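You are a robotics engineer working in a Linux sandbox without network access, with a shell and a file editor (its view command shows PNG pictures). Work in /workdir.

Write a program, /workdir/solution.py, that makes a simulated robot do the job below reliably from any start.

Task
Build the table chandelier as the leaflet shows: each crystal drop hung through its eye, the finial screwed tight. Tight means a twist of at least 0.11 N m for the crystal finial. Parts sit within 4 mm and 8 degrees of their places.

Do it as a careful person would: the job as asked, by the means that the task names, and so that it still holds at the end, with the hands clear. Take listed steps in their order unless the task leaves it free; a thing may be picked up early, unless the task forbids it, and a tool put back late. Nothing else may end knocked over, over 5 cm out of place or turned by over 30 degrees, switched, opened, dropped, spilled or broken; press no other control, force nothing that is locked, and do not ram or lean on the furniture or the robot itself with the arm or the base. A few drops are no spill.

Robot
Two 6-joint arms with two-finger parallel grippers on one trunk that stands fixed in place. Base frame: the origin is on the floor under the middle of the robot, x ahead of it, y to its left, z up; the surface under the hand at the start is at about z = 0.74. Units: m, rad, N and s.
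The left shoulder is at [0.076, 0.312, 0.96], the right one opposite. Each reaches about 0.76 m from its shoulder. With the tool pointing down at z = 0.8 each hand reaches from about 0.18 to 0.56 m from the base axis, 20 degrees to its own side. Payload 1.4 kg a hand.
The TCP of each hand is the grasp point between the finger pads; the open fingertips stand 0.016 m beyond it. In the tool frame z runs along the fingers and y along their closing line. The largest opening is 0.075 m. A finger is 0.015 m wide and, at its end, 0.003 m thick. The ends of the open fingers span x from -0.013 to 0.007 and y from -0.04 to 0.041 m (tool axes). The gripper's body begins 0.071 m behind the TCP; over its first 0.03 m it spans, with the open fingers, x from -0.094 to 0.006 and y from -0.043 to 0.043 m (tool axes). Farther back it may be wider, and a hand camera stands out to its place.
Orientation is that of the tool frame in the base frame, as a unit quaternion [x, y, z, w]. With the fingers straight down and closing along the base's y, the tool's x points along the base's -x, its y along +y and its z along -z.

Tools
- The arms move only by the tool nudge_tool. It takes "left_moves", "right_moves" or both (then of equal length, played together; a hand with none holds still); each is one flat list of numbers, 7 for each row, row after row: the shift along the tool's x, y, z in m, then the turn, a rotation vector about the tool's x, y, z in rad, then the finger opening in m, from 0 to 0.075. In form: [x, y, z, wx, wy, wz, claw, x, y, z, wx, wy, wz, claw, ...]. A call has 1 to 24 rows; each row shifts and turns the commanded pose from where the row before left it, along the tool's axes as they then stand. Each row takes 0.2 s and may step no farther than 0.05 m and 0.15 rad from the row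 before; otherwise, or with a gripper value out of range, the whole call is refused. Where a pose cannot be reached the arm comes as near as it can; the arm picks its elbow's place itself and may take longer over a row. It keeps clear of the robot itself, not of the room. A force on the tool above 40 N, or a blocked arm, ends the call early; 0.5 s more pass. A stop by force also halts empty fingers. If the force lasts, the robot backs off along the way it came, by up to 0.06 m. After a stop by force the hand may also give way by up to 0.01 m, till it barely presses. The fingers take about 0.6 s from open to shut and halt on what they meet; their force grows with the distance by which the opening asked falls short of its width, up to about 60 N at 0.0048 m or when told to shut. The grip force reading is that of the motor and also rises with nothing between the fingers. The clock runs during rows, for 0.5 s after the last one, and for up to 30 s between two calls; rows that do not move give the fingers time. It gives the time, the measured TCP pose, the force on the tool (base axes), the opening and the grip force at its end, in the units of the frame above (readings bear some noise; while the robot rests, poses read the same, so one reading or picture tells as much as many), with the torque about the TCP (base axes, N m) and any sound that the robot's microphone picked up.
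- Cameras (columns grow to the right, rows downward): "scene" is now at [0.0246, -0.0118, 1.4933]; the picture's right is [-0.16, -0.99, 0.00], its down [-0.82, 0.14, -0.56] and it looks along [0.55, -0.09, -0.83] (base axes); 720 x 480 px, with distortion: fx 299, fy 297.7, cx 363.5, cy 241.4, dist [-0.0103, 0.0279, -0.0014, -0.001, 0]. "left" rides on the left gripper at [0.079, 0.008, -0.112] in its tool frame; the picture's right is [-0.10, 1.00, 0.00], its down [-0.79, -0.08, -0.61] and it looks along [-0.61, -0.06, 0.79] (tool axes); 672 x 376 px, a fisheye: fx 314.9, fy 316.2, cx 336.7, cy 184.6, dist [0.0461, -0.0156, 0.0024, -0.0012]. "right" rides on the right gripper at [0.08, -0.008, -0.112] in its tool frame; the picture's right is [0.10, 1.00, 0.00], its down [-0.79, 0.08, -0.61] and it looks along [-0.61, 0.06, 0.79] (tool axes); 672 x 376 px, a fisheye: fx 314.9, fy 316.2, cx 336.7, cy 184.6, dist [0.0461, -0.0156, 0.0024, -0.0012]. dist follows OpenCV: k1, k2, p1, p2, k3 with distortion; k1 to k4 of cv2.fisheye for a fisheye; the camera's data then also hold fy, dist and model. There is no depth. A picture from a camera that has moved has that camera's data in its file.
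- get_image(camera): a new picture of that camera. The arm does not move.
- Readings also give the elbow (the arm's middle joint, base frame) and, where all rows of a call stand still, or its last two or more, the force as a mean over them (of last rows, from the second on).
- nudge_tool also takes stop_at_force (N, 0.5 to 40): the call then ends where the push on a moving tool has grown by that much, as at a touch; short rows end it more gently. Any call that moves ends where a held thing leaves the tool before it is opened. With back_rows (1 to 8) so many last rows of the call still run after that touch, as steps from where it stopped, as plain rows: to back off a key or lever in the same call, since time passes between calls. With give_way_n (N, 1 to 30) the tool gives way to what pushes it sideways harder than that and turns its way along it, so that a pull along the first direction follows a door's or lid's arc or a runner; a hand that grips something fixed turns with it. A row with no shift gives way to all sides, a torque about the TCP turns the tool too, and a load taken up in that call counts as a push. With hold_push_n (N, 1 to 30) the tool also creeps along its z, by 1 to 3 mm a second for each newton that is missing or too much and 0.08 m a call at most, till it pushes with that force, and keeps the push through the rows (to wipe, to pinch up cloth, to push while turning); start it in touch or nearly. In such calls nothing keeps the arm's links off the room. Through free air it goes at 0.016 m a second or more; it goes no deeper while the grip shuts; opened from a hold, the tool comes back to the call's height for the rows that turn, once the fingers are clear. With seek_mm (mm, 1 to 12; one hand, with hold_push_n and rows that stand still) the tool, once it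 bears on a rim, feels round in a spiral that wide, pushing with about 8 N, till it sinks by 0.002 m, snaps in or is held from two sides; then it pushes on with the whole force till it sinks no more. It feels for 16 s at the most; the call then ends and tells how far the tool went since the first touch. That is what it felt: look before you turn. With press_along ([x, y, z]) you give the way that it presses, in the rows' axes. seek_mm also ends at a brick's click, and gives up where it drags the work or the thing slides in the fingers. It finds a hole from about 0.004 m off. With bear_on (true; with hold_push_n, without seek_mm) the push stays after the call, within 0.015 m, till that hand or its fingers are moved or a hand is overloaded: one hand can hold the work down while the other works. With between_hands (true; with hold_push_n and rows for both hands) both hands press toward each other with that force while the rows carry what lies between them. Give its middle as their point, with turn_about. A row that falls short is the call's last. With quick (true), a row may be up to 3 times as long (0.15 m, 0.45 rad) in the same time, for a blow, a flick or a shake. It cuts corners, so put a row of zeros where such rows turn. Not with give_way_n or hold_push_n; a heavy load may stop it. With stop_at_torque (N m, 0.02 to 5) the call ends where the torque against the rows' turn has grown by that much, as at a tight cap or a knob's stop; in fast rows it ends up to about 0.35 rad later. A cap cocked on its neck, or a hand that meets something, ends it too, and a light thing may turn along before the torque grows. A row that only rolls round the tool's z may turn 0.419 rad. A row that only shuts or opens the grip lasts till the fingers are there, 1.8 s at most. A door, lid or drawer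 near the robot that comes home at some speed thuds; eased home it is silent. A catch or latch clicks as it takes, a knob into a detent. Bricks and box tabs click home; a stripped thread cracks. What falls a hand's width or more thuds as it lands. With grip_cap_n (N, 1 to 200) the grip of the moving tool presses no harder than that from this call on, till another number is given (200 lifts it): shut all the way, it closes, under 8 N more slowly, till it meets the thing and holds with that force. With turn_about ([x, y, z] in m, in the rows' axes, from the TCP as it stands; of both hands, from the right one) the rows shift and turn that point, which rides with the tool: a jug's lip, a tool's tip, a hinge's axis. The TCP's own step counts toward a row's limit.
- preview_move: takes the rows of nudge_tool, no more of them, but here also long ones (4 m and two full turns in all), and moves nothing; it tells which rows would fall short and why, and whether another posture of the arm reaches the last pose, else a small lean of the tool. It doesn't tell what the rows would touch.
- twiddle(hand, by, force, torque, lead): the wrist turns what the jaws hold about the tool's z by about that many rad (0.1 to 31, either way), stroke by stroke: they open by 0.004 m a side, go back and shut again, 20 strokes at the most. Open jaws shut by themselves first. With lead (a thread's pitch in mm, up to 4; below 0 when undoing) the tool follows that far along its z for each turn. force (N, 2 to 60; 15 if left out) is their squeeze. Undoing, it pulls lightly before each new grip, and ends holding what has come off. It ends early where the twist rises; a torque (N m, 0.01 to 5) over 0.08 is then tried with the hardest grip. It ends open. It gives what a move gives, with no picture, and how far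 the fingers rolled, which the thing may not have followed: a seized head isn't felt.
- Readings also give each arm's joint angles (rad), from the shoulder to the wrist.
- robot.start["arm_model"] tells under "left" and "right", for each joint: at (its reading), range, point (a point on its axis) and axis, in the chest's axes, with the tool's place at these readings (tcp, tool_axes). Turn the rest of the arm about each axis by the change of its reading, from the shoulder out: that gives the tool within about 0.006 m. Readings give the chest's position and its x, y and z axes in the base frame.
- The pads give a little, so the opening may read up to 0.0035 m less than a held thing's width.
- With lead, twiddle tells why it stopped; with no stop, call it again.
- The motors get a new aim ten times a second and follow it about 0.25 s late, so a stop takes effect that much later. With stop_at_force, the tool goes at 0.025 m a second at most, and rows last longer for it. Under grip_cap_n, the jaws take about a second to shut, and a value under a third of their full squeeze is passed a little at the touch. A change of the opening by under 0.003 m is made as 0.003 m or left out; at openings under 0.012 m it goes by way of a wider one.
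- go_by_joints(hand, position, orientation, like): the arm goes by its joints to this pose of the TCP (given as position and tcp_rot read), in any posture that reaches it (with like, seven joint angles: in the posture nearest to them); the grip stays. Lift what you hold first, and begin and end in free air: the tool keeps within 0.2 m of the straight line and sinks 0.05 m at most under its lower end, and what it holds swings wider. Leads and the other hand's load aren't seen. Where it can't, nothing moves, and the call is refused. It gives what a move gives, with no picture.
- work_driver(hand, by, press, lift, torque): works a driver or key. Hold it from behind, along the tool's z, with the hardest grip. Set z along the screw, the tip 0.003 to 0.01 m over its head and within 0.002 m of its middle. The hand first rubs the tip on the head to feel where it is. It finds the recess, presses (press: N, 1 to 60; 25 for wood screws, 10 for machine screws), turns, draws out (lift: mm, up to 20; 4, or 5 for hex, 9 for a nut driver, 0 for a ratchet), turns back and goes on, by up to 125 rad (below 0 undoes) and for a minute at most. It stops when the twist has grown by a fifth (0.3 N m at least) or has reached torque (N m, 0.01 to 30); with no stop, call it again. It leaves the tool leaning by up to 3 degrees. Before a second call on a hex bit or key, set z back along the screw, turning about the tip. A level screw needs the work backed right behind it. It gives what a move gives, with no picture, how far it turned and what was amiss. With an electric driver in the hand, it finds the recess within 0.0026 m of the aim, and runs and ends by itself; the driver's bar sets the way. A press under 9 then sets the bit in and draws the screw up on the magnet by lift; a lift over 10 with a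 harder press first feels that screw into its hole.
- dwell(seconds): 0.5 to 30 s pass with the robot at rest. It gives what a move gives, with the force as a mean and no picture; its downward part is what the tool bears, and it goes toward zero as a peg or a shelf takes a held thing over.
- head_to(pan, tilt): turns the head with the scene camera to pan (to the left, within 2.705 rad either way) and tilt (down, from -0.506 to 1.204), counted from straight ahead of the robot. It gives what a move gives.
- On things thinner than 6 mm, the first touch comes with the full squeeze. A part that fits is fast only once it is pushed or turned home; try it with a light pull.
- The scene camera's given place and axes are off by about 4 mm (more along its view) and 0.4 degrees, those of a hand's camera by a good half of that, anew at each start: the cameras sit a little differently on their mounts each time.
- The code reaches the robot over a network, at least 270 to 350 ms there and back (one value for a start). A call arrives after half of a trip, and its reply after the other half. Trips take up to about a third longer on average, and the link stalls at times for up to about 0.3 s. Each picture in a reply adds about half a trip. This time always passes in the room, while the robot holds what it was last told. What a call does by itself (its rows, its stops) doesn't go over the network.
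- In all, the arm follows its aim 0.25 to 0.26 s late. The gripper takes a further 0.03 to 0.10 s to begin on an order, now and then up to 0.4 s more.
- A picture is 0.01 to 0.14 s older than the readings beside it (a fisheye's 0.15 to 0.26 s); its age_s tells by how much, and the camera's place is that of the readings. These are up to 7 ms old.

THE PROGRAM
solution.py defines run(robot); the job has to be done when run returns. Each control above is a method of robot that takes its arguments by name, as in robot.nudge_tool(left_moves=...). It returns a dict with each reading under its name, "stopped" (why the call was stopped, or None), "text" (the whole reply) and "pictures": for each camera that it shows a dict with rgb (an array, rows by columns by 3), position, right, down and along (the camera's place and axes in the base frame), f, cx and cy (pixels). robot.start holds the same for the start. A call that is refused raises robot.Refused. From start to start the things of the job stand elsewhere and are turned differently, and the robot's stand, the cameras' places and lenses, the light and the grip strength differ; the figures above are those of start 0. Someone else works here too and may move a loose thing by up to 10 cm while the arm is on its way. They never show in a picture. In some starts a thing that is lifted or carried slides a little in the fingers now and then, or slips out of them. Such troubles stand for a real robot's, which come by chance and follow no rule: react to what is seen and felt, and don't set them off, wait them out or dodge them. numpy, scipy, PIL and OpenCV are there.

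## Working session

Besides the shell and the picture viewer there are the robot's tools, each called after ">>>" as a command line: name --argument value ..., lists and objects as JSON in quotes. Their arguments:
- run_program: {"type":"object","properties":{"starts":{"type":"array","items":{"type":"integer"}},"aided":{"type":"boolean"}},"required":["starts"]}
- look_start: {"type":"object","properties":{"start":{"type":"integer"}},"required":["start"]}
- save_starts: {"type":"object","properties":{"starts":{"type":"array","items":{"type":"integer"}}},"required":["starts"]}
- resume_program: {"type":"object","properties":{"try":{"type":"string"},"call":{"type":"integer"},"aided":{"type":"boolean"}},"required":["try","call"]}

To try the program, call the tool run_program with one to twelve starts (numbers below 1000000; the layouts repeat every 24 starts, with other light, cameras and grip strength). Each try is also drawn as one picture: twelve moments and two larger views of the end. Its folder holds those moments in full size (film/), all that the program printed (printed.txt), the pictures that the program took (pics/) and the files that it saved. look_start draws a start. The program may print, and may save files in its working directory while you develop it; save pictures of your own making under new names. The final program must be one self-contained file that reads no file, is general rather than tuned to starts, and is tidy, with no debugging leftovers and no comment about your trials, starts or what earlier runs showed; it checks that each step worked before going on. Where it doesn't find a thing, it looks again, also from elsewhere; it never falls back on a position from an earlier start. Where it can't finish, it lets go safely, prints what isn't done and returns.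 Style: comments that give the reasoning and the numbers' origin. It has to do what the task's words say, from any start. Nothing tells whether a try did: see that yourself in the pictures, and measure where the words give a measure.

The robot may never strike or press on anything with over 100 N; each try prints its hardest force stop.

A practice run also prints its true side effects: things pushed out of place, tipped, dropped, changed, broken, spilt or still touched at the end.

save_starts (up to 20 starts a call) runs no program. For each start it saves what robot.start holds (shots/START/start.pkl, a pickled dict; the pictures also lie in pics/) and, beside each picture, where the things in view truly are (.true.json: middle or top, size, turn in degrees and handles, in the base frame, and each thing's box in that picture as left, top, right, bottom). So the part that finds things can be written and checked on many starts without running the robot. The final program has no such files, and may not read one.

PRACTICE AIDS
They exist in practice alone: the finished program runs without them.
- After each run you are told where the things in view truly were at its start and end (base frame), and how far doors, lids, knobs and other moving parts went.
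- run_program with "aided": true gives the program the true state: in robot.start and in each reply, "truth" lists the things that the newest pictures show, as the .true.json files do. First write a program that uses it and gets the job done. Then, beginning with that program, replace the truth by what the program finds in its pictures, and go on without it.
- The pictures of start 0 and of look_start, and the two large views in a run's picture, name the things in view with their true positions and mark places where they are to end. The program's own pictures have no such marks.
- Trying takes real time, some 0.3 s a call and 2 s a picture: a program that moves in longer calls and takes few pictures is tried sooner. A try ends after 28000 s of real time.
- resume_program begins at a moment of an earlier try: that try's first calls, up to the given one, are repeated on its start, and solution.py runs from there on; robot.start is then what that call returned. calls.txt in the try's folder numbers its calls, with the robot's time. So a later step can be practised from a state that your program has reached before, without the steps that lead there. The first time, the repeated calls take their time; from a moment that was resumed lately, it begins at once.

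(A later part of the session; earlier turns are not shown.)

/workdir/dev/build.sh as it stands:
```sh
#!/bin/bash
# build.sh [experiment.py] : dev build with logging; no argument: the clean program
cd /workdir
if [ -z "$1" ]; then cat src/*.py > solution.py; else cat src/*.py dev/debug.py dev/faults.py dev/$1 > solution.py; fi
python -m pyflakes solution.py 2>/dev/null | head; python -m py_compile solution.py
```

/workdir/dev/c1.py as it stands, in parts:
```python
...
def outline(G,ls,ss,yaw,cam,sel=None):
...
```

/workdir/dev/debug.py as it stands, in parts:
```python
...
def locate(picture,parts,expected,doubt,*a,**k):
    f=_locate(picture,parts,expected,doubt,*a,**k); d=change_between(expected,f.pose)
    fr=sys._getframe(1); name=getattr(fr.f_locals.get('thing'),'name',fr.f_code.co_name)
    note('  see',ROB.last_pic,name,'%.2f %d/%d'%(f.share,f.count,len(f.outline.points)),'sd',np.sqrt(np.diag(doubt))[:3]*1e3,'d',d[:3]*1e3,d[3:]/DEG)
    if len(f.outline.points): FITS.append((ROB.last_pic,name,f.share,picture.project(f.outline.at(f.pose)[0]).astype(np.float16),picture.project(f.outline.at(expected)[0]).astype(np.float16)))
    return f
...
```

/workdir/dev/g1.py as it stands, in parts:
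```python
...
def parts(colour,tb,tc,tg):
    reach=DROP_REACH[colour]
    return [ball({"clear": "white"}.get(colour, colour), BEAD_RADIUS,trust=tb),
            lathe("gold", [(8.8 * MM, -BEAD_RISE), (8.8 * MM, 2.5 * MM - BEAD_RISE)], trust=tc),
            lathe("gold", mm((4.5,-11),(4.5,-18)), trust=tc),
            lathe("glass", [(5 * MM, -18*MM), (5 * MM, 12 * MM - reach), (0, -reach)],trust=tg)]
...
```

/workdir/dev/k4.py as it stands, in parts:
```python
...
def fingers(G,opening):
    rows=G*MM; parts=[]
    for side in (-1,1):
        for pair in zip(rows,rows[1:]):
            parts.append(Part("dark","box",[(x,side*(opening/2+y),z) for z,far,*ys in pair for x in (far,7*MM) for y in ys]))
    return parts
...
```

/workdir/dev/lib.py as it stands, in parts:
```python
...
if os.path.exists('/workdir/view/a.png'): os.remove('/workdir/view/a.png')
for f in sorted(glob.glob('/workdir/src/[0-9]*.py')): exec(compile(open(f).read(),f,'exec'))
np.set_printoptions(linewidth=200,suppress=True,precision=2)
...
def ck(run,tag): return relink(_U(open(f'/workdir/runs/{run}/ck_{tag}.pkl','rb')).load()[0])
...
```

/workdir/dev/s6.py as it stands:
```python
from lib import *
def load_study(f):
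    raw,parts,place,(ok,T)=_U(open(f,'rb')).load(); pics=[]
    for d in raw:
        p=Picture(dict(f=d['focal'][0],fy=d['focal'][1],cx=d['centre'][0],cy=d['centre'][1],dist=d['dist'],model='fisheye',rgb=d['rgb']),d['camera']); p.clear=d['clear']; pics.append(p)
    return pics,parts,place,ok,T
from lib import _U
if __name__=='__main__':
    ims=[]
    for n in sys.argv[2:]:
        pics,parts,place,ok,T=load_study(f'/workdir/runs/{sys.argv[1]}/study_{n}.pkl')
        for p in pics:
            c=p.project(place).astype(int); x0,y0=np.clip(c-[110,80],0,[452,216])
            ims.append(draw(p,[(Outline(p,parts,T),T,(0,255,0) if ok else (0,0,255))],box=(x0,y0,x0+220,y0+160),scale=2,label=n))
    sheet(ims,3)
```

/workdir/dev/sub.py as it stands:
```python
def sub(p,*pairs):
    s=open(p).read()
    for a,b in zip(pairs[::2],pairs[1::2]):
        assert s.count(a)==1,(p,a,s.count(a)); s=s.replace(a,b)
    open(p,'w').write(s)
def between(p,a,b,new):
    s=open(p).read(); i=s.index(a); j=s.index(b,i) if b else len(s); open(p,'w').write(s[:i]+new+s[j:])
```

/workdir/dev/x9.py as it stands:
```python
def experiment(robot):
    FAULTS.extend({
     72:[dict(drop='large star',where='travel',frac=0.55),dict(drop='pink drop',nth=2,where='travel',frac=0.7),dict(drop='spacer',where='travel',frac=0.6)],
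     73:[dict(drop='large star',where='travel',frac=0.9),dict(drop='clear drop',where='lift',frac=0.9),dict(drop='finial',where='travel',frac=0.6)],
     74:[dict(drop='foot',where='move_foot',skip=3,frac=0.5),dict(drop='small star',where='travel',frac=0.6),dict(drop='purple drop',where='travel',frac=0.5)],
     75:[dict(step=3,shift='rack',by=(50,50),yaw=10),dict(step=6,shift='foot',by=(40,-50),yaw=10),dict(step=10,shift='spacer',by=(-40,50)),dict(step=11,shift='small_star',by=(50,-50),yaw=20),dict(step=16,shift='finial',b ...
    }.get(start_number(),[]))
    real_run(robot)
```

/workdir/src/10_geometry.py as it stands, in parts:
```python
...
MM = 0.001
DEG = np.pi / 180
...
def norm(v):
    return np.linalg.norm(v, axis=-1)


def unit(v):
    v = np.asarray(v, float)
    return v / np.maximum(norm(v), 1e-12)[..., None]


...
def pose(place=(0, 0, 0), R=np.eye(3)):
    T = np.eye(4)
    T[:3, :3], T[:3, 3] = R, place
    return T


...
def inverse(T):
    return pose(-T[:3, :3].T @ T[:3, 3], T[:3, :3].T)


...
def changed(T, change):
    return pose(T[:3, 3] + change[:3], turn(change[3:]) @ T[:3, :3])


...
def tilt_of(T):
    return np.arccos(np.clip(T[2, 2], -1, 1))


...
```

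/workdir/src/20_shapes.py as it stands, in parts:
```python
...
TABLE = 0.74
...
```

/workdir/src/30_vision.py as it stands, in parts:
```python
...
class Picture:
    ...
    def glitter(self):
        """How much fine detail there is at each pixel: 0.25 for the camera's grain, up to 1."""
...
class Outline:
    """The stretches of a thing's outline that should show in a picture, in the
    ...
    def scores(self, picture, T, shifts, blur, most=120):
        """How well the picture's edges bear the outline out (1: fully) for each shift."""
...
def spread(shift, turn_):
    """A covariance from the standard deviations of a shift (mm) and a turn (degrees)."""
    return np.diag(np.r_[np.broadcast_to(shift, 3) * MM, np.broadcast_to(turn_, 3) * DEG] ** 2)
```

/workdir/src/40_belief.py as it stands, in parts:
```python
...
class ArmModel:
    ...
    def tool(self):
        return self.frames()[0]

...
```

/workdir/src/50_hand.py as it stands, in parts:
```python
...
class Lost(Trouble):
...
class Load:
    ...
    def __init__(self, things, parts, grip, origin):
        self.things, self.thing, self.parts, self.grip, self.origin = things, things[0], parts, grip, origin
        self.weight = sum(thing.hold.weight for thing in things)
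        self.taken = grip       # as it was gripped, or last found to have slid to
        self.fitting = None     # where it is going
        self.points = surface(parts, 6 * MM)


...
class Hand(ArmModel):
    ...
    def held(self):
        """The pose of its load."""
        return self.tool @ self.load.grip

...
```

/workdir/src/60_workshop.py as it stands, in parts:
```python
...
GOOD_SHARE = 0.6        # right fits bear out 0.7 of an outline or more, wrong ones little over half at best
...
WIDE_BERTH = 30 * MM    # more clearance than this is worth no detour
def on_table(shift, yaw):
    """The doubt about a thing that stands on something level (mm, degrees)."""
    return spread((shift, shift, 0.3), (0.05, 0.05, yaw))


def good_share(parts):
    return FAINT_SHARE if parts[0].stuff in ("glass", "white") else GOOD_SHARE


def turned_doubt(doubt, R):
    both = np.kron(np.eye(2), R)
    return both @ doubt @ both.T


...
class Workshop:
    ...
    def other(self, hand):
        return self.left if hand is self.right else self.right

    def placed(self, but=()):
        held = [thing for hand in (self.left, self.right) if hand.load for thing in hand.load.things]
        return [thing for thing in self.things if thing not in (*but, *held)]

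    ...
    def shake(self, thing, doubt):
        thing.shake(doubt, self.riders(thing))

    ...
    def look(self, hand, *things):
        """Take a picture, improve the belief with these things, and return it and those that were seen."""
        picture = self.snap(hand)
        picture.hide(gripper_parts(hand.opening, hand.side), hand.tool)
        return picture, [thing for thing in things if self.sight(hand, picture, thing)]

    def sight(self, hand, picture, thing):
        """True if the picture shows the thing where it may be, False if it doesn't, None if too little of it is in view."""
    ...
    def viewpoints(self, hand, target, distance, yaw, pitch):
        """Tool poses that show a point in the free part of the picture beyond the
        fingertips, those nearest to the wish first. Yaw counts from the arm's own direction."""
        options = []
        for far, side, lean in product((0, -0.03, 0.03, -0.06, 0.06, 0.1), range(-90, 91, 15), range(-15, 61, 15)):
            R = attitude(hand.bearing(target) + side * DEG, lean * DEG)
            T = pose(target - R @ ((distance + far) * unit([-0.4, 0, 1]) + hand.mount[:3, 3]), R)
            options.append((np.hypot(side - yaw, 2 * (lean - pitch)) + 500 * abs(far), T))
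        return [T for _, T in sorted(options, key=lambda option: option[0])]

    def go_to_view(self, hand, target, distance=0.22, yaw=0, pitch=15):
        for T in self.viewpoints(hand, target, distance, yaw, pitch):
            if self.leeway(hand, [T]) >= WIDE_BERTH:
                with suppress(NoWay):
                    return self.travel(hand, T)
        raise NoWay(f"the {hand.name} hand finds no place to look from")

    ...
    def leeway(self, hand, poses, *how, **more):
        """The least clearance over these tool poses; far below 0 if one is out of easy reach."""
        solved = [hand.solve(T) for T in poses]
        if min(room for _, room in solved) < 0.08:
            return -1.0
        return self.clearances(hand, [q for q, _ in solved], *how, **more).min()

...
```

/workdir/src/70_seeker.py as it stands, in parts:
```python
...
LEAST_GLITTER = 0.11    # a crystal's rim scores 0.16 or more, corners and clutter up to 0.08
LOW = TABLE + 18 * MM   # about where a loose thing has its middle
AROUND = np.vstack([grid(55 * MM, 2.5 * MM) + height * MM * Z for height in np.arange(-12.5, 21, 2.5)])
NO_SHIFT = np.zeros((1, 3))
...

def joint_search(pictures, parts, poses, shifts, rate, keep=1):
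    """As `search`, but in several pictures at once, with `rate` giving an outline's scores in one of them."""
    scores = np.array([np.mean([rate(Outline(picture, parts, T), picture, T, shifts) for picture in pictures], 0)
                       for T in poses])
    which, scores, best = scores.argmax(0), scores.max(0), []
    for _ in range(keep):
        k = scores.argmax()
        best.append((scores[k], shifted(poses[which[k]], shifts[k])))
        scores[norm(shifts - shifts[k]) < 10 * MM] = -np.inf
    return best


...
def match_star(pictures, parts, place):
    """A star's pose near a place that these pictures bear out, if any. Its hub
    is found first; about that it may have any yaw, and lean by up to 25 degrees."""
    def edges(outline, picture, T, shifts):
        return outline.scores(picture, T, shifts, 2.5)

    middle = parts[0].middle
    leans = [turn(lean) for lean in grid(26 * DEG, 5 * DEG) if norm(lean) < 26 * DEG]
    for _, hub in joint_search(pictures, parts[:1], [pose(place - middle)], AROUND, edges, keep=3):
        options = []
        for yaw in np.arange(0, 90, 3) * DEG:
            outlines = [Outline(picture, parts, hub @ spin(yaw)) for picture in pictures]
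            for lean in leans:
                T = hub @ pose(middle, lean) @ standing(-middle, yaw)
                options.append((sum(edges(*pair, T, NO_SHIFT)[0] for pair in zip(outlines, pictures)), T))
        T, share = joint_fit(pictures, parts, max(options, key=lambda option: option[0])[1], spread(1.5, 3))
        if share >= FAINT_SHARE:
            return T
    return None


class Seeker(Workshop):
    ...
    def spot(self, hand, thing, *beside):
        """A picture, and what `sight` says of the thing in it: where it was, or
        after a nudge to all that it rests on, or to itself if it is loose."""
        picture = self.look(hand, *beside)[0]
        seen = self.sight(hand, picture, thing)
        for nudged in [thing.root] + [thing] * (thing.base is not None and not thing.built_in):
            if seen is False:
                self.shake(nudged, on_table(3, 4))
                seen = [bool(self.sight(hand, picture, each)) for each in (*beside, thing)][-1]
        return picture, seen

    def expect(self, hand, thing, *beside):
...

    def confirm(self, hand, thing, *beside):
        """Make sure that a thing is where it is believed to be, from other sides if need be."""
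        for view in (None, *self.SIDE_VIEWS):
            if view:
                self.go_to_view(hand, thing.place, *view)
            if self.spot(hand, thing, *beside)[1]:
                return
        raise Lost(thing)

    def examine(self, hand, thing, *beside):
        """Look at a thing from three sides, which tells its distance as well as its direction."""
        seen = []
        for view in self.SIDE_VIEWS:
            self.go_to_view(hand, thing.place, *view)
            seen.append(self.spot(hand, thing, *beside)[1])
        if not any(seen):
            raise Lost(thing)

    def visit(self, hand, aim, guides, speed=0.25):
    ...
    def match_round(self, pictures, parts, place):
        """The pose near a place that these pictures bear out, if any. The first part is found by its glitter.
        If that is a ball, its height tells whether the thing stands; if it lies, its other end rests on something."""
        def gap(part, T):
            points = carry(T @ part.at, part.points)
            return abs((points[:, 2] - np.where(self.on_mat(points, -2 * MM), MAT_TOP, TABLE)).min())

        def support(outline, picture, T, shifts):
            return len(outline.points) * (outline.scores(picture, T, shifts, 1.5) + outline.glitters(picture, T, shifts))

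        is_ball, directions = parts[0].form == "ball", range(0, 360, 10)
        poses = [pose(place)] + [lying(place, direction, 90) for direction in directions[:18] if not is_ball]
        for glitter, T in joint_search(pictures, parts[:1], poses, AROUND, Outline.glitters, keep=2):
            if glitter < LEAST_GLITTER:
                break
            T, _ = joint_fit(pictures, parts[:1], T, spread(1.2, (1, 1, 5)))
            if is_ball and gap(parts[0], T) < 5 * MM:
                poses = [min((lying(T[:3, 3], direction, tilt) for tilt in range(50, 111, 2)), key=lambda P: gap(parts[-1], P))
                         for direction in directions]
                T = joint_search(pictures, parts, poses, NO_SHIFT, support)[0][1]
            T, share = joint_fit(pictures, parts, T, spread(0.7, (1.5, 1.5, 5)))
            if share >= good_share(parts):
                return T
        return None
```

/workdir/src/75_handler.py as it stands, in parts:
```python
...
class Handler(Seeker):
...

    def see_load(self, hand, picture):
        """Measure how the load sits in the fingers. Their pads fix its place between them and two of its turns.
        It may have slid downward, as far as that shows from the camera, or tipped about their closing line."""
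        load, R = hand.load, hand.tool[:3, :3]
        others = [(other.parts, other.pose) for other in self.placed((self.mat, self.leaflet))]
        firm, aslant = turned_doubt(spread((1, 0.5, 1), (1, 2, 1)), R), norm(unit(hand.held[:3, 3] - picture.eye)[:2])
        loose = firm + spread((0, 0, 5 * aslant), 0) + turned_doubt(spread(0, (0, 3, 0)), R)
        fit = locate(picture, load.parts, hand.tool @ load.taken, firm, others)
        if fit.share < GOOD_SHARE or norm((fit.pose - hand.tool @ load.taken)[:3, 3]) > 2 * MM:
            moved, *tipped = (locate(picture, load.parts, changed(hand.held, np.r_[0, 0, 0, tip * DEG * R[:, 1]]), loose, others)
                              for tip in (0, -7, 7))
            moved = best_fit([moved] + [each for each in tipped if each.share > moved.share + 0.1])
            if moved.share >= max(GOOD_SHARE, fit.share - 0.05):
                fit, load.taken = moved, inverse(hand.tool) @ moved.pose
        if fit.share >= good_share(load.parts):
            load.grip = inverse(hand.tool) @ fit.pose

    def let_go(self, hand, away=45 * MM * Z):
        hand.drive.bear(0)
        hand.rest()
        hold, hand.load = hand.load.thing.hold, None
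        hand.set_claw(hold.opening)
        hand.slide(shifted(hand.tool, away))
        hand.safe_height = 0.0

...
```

```bash
cd /workdir/dev && cat > ed.py <<'EOF'
from sub import *
S='/workdir/src/'
sub(S+'60_workshop.py',
'product((0, -0.03, 0.03, -0.06, 0.06, 0.1), range','product((0, -0.03, 0.03, -0.06, 0.06, 0.1, 0.14), range',
'''        for T in self.viewpoints(hand, target, distance, yaw, pitch):
            if self.leeway(hand, [T]) >= WIDE_BERTH:
''','''        for berth, T in product((WIDE_BERTH, WIDE_BERTH / 2), self.viewpoints(hand, target, distance, yaw, pitch)):
            if self.leeway(hand, [T]) >= berth:
''')
sub(S+'70_seeker.py',
'''    def edges(outline, picture, T, shifts):
        return outline.scores(picture, T, shifts, 2.5)

    middle = parts[0].middle''','''    middle = parts[0].middle''',
'AROUND, edges, keep=3)','AROUND, edge_scores, keep=3)',
'sum(edges(*pair, T, NO_SHIFT)[0]','sum(edge_scores(*pair, T, NO_SHIFT)[0]',
'''def joint_search(''','''def edge_scores(outline, picture, T, shifts):
    return outline.scores(picture, T, shifts, 2.5)


def joint_search(''',
'''        picture = self.look(hand, *beside)[0]
        seen = self.sight(hand, picture, thing)
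        for nudged in [thing.root] + [thing] * (thing.base is not None and not thing.built_in):
            if seen is False:
                self.shake(nudged, on_table(3, 4))
                seen = [bool(self.sight(hand, picture, each)) for each in (*beside, thing)][-1]
        return picture, seen
''','''        def sighted():
            shown = {each: self.sight(hand, picture, each) for each in beside}
            # The drops in the rack are all alike, so one of them counts only along with the rack.
            return shown.get(self.rack) is not False and self.sight(hand, picture, thing)

        picture = self.look(hand)[0]
        seen = sighted()
        for nudged in [thing.root] + [thing] * (thing.base is not None and not thing.built_in):
            if seen is False:
                self.shake(nudged, on_table(3, 4))
                seen = bool(sighted())
        return picture, seen
''',
'''        for view in (None, *self.SIDE_VIEWS):
            if view:
                self.go_to_view(hand, thing.place, *view)
            if self.spot(hand, thing, *beside)[1]:
                return
        raise Lost(thing)
''','''        if not self.spot(hand, thing, *beside)[1] and not any(self.from_the_sides(hand, thing, *beside)):
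            raise Lost(thing)
''',
'''        seen = []
        for view in self.SIDE_VIEWS:
            self.go_to_view(hand, thing.place, *view)
            seen.append(self.spot(hand, thing, *beside)[1])
        if not any(seen):
            raise Lost(thing)
''','''        if not any(list(self.from_the_sides(hand, thing, *beside))):
            raise Lost(thing)
''',
'''    def confirm(self''','''    def from_the_sides(self, hand, thing, *beside):
        """Whether a thing is seen, for one after the other of those side views that the hand can get to."""
        for view in self.SIDE_VIEWS:
            try:
                self.go_to_view(hand, thing.place, *view)
            except NoWay:
                continue
            yield self.spot(hand, thing, *beside)[1]

    def confirm(self''',
'''        for glitter, T in joint_search(pictures, parts[:1], poses, AROUND, Outline.glitters, keep=2):
            if glitter < LEAST_GLITTER:
''','''        rate, least = (Outline.glitters, LEAST_GLITTER) if parts[0].stuff == "glass" else (edge_scores, LEAST_EDGES)
        for score, T in joint_search(pictures, parts[:1], poses, AROUND, rate, keep=2):
            if score < least:
''',
'The first part is found by its glitter.\n','The first part is found first, glass by its glitter.\n',
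'LOW = TABLE','LEAST_EDGES = 0.2\nLOW = TABLE')
between(S+'75_handler.py','    def see_load(','    def let_go(','''    def see_load(self, hand, picture):
        """Measure how the load sits in the fingers. Their pads fix its place between them and two of its turns.
        It may have slid downward, as far as that shows from the camera, or tipped about their closing line;
        but that is rare, so it has to explain clearly more of the picture than a grip that has held."""
        load, R, taken = hand.load, hand.tool[:3, :3], hand.tool @ hand.load.taken
        others = [(other.parts, other.pose) for other in self.placed((self.mat, self.leaflet))]
        firm, aslant = turned_doubt(spread((1, 0.5, 1), (1, 2, 1)), R), norm(unit(hand.held[:3, 3] - picture.eye)[:2])
        loose = firm + spread((0, 0, 5 * aslant), 0) + turned_doubt(spread(0, (0, 3, 0)), R)
        fit = locate(picture, load.parts, taken, firm, others)
        best = fit.count * (1 if norm((fit.pose - taken)[:3, 3]) < 2 * MM else 0.85)
        for tip, credit in ((0, 0.9), (-7, 0.75), (7, 0.75)):
            moved = locate(picture, load.parts, changed(hand.held, np.r_[0, 0, 0, tip * DEG * R[:, 1]]), loose, others)
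            if moved.share >= GOOD_SHARE and credit * moved.count > best:
                fit, best = moved, credit * moved.count
        if fit.share >= good_share(load.parts):
            load.grip = inverse(hand.tool) @ fit.pose

''')
sub(S+'50_hand.py','# as it was gripped, or last found to have slid to','# the grip as it was at first')
EOF
python ed.py && cat lib.py | head -40; ls /workdir/runs/03[23]*/study_*.pkl | wc -l; grep -h "STUDY.*drop" /workdir/runs/0[23]*/out.txt | grep -v "822\|821" | cut -c1-140 | head -30; grep -l "STUDY.*drop" /workdir/runs/0[23]*/out.txt
```

```text
import glob,pickle,sys,time,json,os
if os.path.exists('/workdir/view/a.png'): os.remove('/workdir/view/a.png')
for f in sorted(glob.glob('/workdir/src/[0-9]*.py')): exec(compile(open(f).read(),f,'exec'))
np.set_printoptions(linewidth=200,suppress=True,precision=2)
def load(run):
    L=pickle.load(open(f'/workdir/runs/{run}/log.pkl','rb')); out=[]; last=None; truth=None; hist=[]
    for name,k,r in L:
        if 'left_position' in r: last=r; hist.append(r)
        if name=='get_image':
            c=k['camera']
            if c=='scene' and truth is None: truth=r.get('truth')
            out.append(dict(cam=c,p=r['pictures'][c],r=last,truth=r.get('truth'),hist=hist)); hist=[]
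    return L[0][2],out,truth
def draw(pic,items,box=None,scale=3,label='',gamma=0.7):
    """items: (outline, pose, colour)"""
    im=(255*(pic.rgb/255)**gamma).astype(np.uint8)[...,::-1]
    pts=[pic.project(o.at(T)[0]) if hasattr(o,'at') else pic.project(carry(T,o)) for o,T,c in items]
    H,W=im.shape[:2]
    if box is None:
        a=np.vstack(pts); a=a[(a[:,0]>0)&(a[:,0]<W)&(a[:,1]>0)&(a[:,1]<H)]
        box=(0,0,W,H) if not len(a) else (max(0,int(a[:,0].min())-15),max(0,int(a[:,1].min())-15),min(W,int(a[:,0].max())+15),min(H,int(a[:,1].max())+15))
    x0,y0,x1,y1=box
    if scale>20: scale=scale/max(x1-x0,y1-y0)
    im=cv2.resize(np.ascontiguousarray(im[y0:y1,x0:x1]),None,fx=scale,fy=scale,interpolation=cv2.INTER_CUBIC)
    for p,(o,T,c) in zip(pts,items):
        ok=pic.look_up(pic.clear,p)
        for (u,v),k in zip((p-[x0,y0]+0.5)*scale-0.5,ok):
            cv2.circle(im,(int(u*8),int(v*8)),8,c if k else (128,128,128),-1,cv2.LINE_AA,3)
    if pic.fisheye: im=im[::-1,::-1].copy()
    cv2.putText(im,label,(4,16),0,0.5,(0,255,255),1)
    return im
def sheet(ims,cols,out='/workdir/view/a.png'):
    H=max(i.shape[0] for i in ims);W=max(i.shape[1] for i in ims)
    ims=[cv2.copyMakeBorder(i,0,H-i.shape[0],0,W-i.shape[1],0) for i in ims]
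    while len(ims)%cols: ims.append(np.zeros_like(ims[0]))
    cv2.imwrite(out,np.vstack([np.hstack(ims[i:i+cols]) for i in range(0,len(ims),cols)]))
COL=[(200,0,0),(0,140,255),(0,160,0),(0,0,220),(180,0,180),(0,180,180),(90,90,90),(0,0,0)]
class Plot:
    def __init__(s,xr,yr,title='',size=(320,260),gx=10,gy=10):
        s.im=np.full((size[1],size[0],3),255,np.uint8); s.xr,s.yr,s.size=xr,yr,size
279
 249  589.8 STUDY pink drop [312.2 123.3 758. ] False [398.2  87.3 740. ] tilt 0 dir 0 share 0.21
 255  603.5 STUDY pink drop [310.2  73.3 758. ] False [398.2  87.3 740. ] tilt 0 dir 0 share 0.02
 261  619.4 STUDY pink drop [398.2  87.3 740. ] False [398.2  87.3 740. ] tilt 0 dir 0 share 0.02
 267  635.0 STUDY pink drop [398.2  -2.7 740. ] False [398.2  87.3 740. ] tilt 0 dir 0 share 0.02
 273  650.2 STUDY pink drop [308.2  87.3 740. ] False [398.2  87.3 740. ] tilt 0 dir 0 share 0.26
 280  667.1 STUDY pink drop [488.2  87.3 740. ] False [398.2  87.3 740. ] tilt 0 dir 0 share 0.26
 286  682.1 STUDY pink drop [398.2 177.3 740. ] False [398.2  87.3 740. ] tilt 0 dir 0 share 0.26
 293  702.3 STUDY pink drop [308.2  -2.7 740. ] False [398.2  87.3 740. ] tilt 0 dir 0 share 0.26
 300  721.5 STUDY pink drop [488.2  -2.7 740. ] False [398.2  87.3 740. ] tilt 0 dir 0 share 0.26
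 306  737.7 STUDY pink drop [308.2 177.3 740. ] False [398.2  87.3 740. ] tilt 0 dir 0 share 0.26
 312  752.8 STUDY pink drop [488.2 177.3 740. ] False [398.2  87.3 740. ] tilt 0 dir 0 share 0.26
 318  768.7 STUDY pink drop [398.2 -92.7 740. ] False [398.2  87.3 740. ] tilt 0 dir 0 share 0.26
 325  786.4 STUDY pink drop [578.2  87.3 740. ] False [398.2  87.3 740. ] tilt 0 dir 0 share 0.26
 332  802.9 STUDY pink drop [398.2 267.3 740. ] False [398.2  87.3 740. ] tilt 0 dir 0 share 0.26
 340  827.4 STUDY pink drop [308.2 -92.7 740. ] False [398.2  87.3 740. ] tilt 0 dir 0 share 0.26
 348  849.7 STUDY pink drop [488.2 -92.7 740. ] False [398.2  87.3 740. ] tilt 0 dir 0 share 0.26
 354  863.5 STUDY pink drop [578.2  -2.7 740. ] False [398.2  87.3 740. ] tilt 0 dir 0 share 0.00
 360  877.9 STUDY pink drop [578.2 177.3 740. ] False [398.2  87.3 740. ] tilt 0 dir 0 share 0.00
 367  895.2 STUDY pink drop [308.2 267.3 740. ] False [398.2  87.3 740. ] tilt 0 dir 0 share 0.00
 373  910.5 STUDY pink drop [488.2 267.3 740. ] False [398.2  87.3 740. ] tilt 0 dir 0 share 0.00
 379  922.9 STUDY pink drop [578.2 -92.7 740. ] False [398.2  87.3 740. ] tilt 0 dir 0 share 0.00
 386  939.4 STUDY pink drop [578.2 267.3 740. ] False [398.2  87.3 740. ] tilt 0 dir 0 share 0.00
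 397  964.8 STUDY pink drop [312.2 123.3 758. ] False [398.2  87.3 740. ] tilt 0 dir 0 share 0.15
 403  978.5 STUDY pink drop [310.2  73.3 758. ] False [398.2  87.3 740. ] tilt 0 dir 0 share 0.04
 409  994.3 STUDY pink drop [398.2  87.3 740. ] False [398.2  87.3 740. ] tilt 0 dir 0 share 0.04
 415 1009.9 STUDY pink drop [398.2  -2.7 740. ] False [398.2  87.3 740. ] tilt 0 dir 0 share 0.04
 421 1024.8 STUDY pink drop [308.2  87.3 740. ] False [398.2  87.3 740. ] tilt 0 dir 0 share 0.07
 428 1041.4 STUDY pink drop [488.2  87.3 740. ] False [398.2  87.3 740. ] tilt 0 dir 0 share 0.07
 434 1056.2 STUDY pink drop [398.2 177.3 740. ] False [398.2  87.3 740. ] tilt 0 dir 0 share 0.07
 441 1076.6 STUDY pink drop [308.2  -2.7 740. ] False [398.2  87.3 740. ] tilt 0 dir 0 share 0.07
/workdir/runs/033_start72/out.txt
/workdir/runs/033_start75/out.txt
```

```bash
cd /workdir && grep -h "see .*left rack" runs/03[12]*/out.txt runs/033_start7[03]/out.txt runs/033_start55/out.txt | awk '{print $6, $7}' | python -c "
import sys,numpy as np
r=[l.split() for l in sys.stdin]; s=np.array([float(a) for a,b in r]); n=np.array([int(b.split('/')[0]) for a,b in r])
print(len(s),np.percentile(s,[0,0.5,1,2,5,10,50]),np.percentile(n,[0,1,5,50])); print(sorted(zip(s,n))[:25])"
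```

```text
329 [0.59   0.6064 0.63   0.6556 0.674  0.708  0.86  ] [137.   182.72 253.   395.  ]
[(np.float64(0.59), np.int64(203)), (np.float64(0.6), np.int64(137)), (np.float64(0.61), np.int64(315)), (np.float64(0.63), np.int64(224)), (np.float64(0.63), np.int64(230)), (np.float64(0.64), np.int64(312)), (np.float64(0.65), np.int64(360)), (np.float64(0.66), np.int64(176)), (np.float64(0.66), np.int64(249)), (np.float64(0.66), np.int64(253)), (np.float64(0.66), np.int64(253)), (np.float64(0.66), np.int64(256)), (np.float64(0.66), np.int64(341)), (np.float64(0.66), np.int64(387)), (np.float64(0.67), np.int64(141)), (np.float64(0.67), np.int64(273)), (np.float64(0.67), np.int64(349)), (np.float64(0.68), np.int64(226)), (np.float64(0.68), np.int64(227)), (np.float64(0.68), np.int64(273)), (np.float64(0.68), np.int64(317)), (np.float64(0.68), np.int64(340)), (np.float64(0.68), np.int64(349)), (np.float64(0.69), np.int64(272)), (np.float64(0.69), np.int64(272))]
```

```bash
cd /workdir/dev && sed -n 40,80p lib.py; grep -n "STUDY pink" ../runs/033_start72/out.txt | tail -5 | cut -c1-140; grep -n "STUDY pink" ../runs/033_start72/out.txt | wc -l; ls ../runs/033_start72/ck_* | tr '\n' ' '
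```

```text
        s.im=np.full((size[1],size[0],3),255,np.uint8); s.xr,s.yr,s.size=xr,yr,size
        for x in np.arange(np.ceil(xr[0]/gx)*gx,xr[1],gx): cv2.line(s.im,s.p(x,yr[0]),s.p(x,yr[1]),(120,)*3 if abs(x)<1e-9 else (225,)*3)
        for y in np.arange(np.ceil(yr[0]/gy)*gy,yr[1],gy): cv2.line(s.im,s.p(xr[0],y),s.p(xr[1],y),(120,)*3 if abs(y)<1e-9 else (225,)*3)
        cv2.rectangle(s.im,(0,0),(size[0]-1,size[1]-1),(0,0,0)); cv2.putText(s.im,title,(4,14),0,0.45,(0,0,0),1)
    def p(s,x,y): return (int(np.clip((x-s.xr[0])/(s.xr[1]-s.xr[0]),0.005,0.995)*s.size[0]),int(np.clip((s.yr[1]-y)/(s.yr[1]-s.yr[0]),0.005,0.995)*s.size[1]))
    def dot(s,x,y,c=0,r=2): cv2.circle(s.im,s.p(x,y),r,COL[c%8],-1,cv2.LINE_AA)
    def line(s,xs,ys,c=0):
        for k in range(len(xs)-1): cv2.line(s.im,s.p(xs[k],ys[k]),s.p(xs[k+1],ys[k+1]),COL[c%8],1,cv2.LINE_AA)
class _U(pickle.Unpickler):
    def find_class(s,m,n): return globals()[n] if n in globals() and isinstance(globals()[n],type) and not m.startswith(('numpy','scipy')) else super().find_class(m,n)
def ck(run,tag): return relink(_U(open(f'/workdir/runs/{run}/ck_{tag}.pkl','rb')).load()[0])
def relink(job):
    for t in job.things:
        if t.hold: t.hold={'foot':STEM_HOLD,'large star':LARGE_STAR_HOLD,'small star':SMALL_STAR_HOLD,'spacer':SPACER_HOLD,'finial':FINIAL_HOLD}.get(t.name,BEAD_HOLD)
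    if isinstance(job.drops,dict):
        for c,ds in job.drops.items():
            for k,d in enumerate(ds): d.__class__=Drop; d.colour=c; d.slot=pose(rack_place(c,k))
        job.drops=sum(job.drops.values(),[]); job.chance=np.random.default_rng(0)
    if not hasattr(job,'failures'):
        job.failures=0
        for t in job.things: t.built_in=t.seat is not None
    return job

1117: 841 2084.2 STUDY pink drop [312.2 123.3 758. ] False [398.2  87.3 740. ] tilt 0 dir 0 share 0.15
1129: 847 2097.8 STUDY pink drop [310.2  73.3 758. ] False [398.2  87.3 740. ] tilt 0 dir 0 share 0.21
1137: 853 2114.0 STUDY pink drop [398.2  87.3 740. ] False [398.2  87.3 740. ] tilt 0 dir 0 share 0.21
1145: 859 2129.8 STUDY pink drop [398.2  -2.7 740. ] False [398.2  87.3 740. ] tilt 0 dir 0 share 0.21
1157: 865 2144.9 STUDY pink drop [308.2  87.3 740. ] True [315.6 126.3 748. ] tilt 86 dir 91 share 0.74
93
../runs/033_start72/ck_1195.pkl ../runs/033_start72/ck_1219.pkl ../runs/033_start72/ck_1243.pkl ../runs/033_start72/ck_1271.pkl ../runs/033_start72/ck_1301.pkl ../runs/033_start72/ck_1424.pkl ../runs/033_start72/ck_1448.pkl ../runs/033_start72/ck_1480.pkl ../runs/033_start72/ck_1503.pkl ../runs/033_start72/ck_1527.pkl ../runs/033_start72/ck_1550.pkl ../runs/033_start72/ck_175.pkl ../runs/033_start72/ck_1826.pkl ../runs/033_start72/ck_221.pkl ../runs/033_start72/ck_907.pkl ../runs/033_start72/ck_934.pkl 
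```

```bash
cd /workdir/dev && cat > t1.py <<'EOF'
from s6 import *
import lib,re
job=ck('033_start72','221')
ns=[int(l.split()[0]) for l in open('/workdir/runs/033_start72/out.txt') if 'STUDY pink' in l][:24]
for n in ns:
    pics,parts,place,ok,T=load_study(f'/workdir/runs/033_start72/study_{n}.pkl')
    t=time.time()
    top=joint_search(pics,parts[:1],[pose(place)],AROUND,edge_scores,keep=2)
    r=job.match_round(pics,parts,place)
    print(n,(place*1e3).round(),[(round(s,2),(T[:3,3]*1e3).round().tolist()) for s,T in top],r is not None and ((r[:3,3]*1e3).round(),round(tilt_of(r)/DEG)),'%.1f'%(time.time()-t))
EOF
python t1.py
```

```text
249 [312. 123. 758.] [(np.float64(0.81), [315.0, 126.0, 748.0]), (np.float64(0.54), [312.0, 131.0, 758.0])] (array([315., 127., 748.]), 86) 1.4
255 [310.  73. 758.] [(np.float64(0.73), [315.0, 126.0, 748.0]), (np.float64(0.49), [310.0, 128.0, 758.0])] (array([315., 127., 748.]), 87) 1.3
261 [398.  87. 758.] [(np.float64(0.03), [368.0, 57.0, 763.0]), (np.float64(0.03), [366.0, 47.0, 750.0])] False 0.7
267 [398.  -3. 758.] [(np.float64(0.03), [391.0, 42.0, 763.0]), (np.float64(0.03), [438.0, 32.0, 758.0])] False 0.6
273 [308.  87. 758.] [(np.float64(0.81), [316.0, 127.0, 748.0]), (np.float64(0.55), [313.0, 130.0, 758.0])] (array([315., 127., 748.]), 86) 1.4
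280 [488.  87. 758.] [(np.float64(0.02), [456.0, 32.0, 756.0]), (np.float64(0.02), [446.0, 50.0, 768.0])] False 0.7
286 [398. 177. 758.] [(np.float64(0.02), [373.0, 232.0, 750.0]), (np.float64(0.02), [356.0, 155.0, 753.0])] False 0.7
293 [308.  -3. 758.] [(np.float64(0.03), [253.0, 42.0, 756.0]), (np.float64(0.03), [253.0, 12.0, 756.0])] False 0.6
300 [488.  -3. 758.] [(np.float64(0.03), [523.0, 27.0, 753.0]), (np.float64(0.03), [483.0, 22.0, 753.0])] False 0.9
306 [308. 177. 758.] [(np.float64(0.72), [313.0, 127.0, 750.0]), (np.float64(0.47), [311.0, 135.0, 758.0])] False 1.5
312 [488. 177. 758.] [(np.float64(0.01), [543.0, 140.0, 778.0]), (np.float64(0.0), [543.0, 152.0, 776.0])] False 0.7
318 [398. -93. 758.] [(np.float64(0.04), [431.0, -90.0, 770.0]), (np.float64(0.04), [433.0, -103.0, 753.0])] False 0.7
325 [578.  87. 758.] [(np.float64(0.04), [631.0, 102.0, 778.0]), (np.float64(0.03), [633.0, 140.0, 778.0])] False 0.7
332 [398. 267. 758.] [(np.float64(0.02), [446.0, 322.0, 758.0]), (np.float64(0.02), [388.0, 302.0, 760.0])] False 0.9
340 [308. -93. 758.] [(np.float64(0.03), [271.0, -140.0, 748.0]), (np.float64(0.03), [293.0, -138.0, 750.0])] False 0.7
348 [488. -93. 758.] [(np.float64(0.03), [518.0, -43.0, 750.0]), (np.float64(0.03), [506.0, -38.0, 763.0])] False 0.9
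354 [578.  -3. 758.] [(np.float64(0.05), [613.0, 42.0, 768.0]), (np.float64(0.05), [631.0, 50.0, 758.0])] False 1.2
360 [578. 177. 758.] [(np.float64(0.02), [633.0, 192.0, 778.0]), (np.float64(0.02), [628.0, 145.0, 778.0])] False 0.7
367 [308. 267. 758.] [(np.float64(0.02), [363.0, 282.0, 750.0]), (np.float64(0.02), [336.0, 270.0, 753.0])] False 0.9
373 [488. 267. 758.] [(np.float64(0.02), [493.0, 305.0, 746.0]), (np.float64(0.02), [493.0, 280.0, 750.0])] False 0.9
379 [578. -93. 758.] [(np.float64(0.03), [586.0, -38.0, 750.0]), (np.float64(0.03), [568.0, -113.0, 758.0])] False 1.1
386 [578. 267. 758.] [(np.float64(0.03), [598.0, 292.0, 756.0]), (np.float64(0.03), [578.0, 275.0, 748.0])] False 0.8
397 [312. 123. 758.] [(np.float64(0.82), [315.0, 126.0, 748.0]), (np.float64(0.55), [312.0, 131.0, 758.0])] (array([315., 127., 748.]), 85) 1.5
403 [310.  73. 758.] [(np.float64(0.76), [315.0, 126.0, 750.0]), (np.float64(0.44), [308.0, 128.0, 760.0])] (array([316., 126., 749.]), 87) 1.4
```

```bash
cd /workdir/dev && cat > ed.py <<'EOF'
from sub import *
S='/workdir/src/'
sub(S+'70_seeker.py','LEAST_EDGES = 0.2\n',"LEAST_EDGES = 0.2       # a bead's outline scores about 0.7, the bare table under 0.1\n")
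sub('/workdir/dev/x9.py','    }.get(','''     76:[dict(drop='clear drop',where='travel',frac=0.6),dict(drop='spacer',where='travel',frac=0.9)],
     77:[dict(drop='small star',where='travel',frac=0.9),dict(drop='finial',where='travel',frac=0.95)],
     78:[dict(drop='pink drop',nth=3,where='travel',frac=0.95),dict(drop='purple drop',nth=2,where='travel',frac=0.9)],
    }.get(''')
EOF
python ed.py && ./build.sh x9.py
```

```text
(no output)
```

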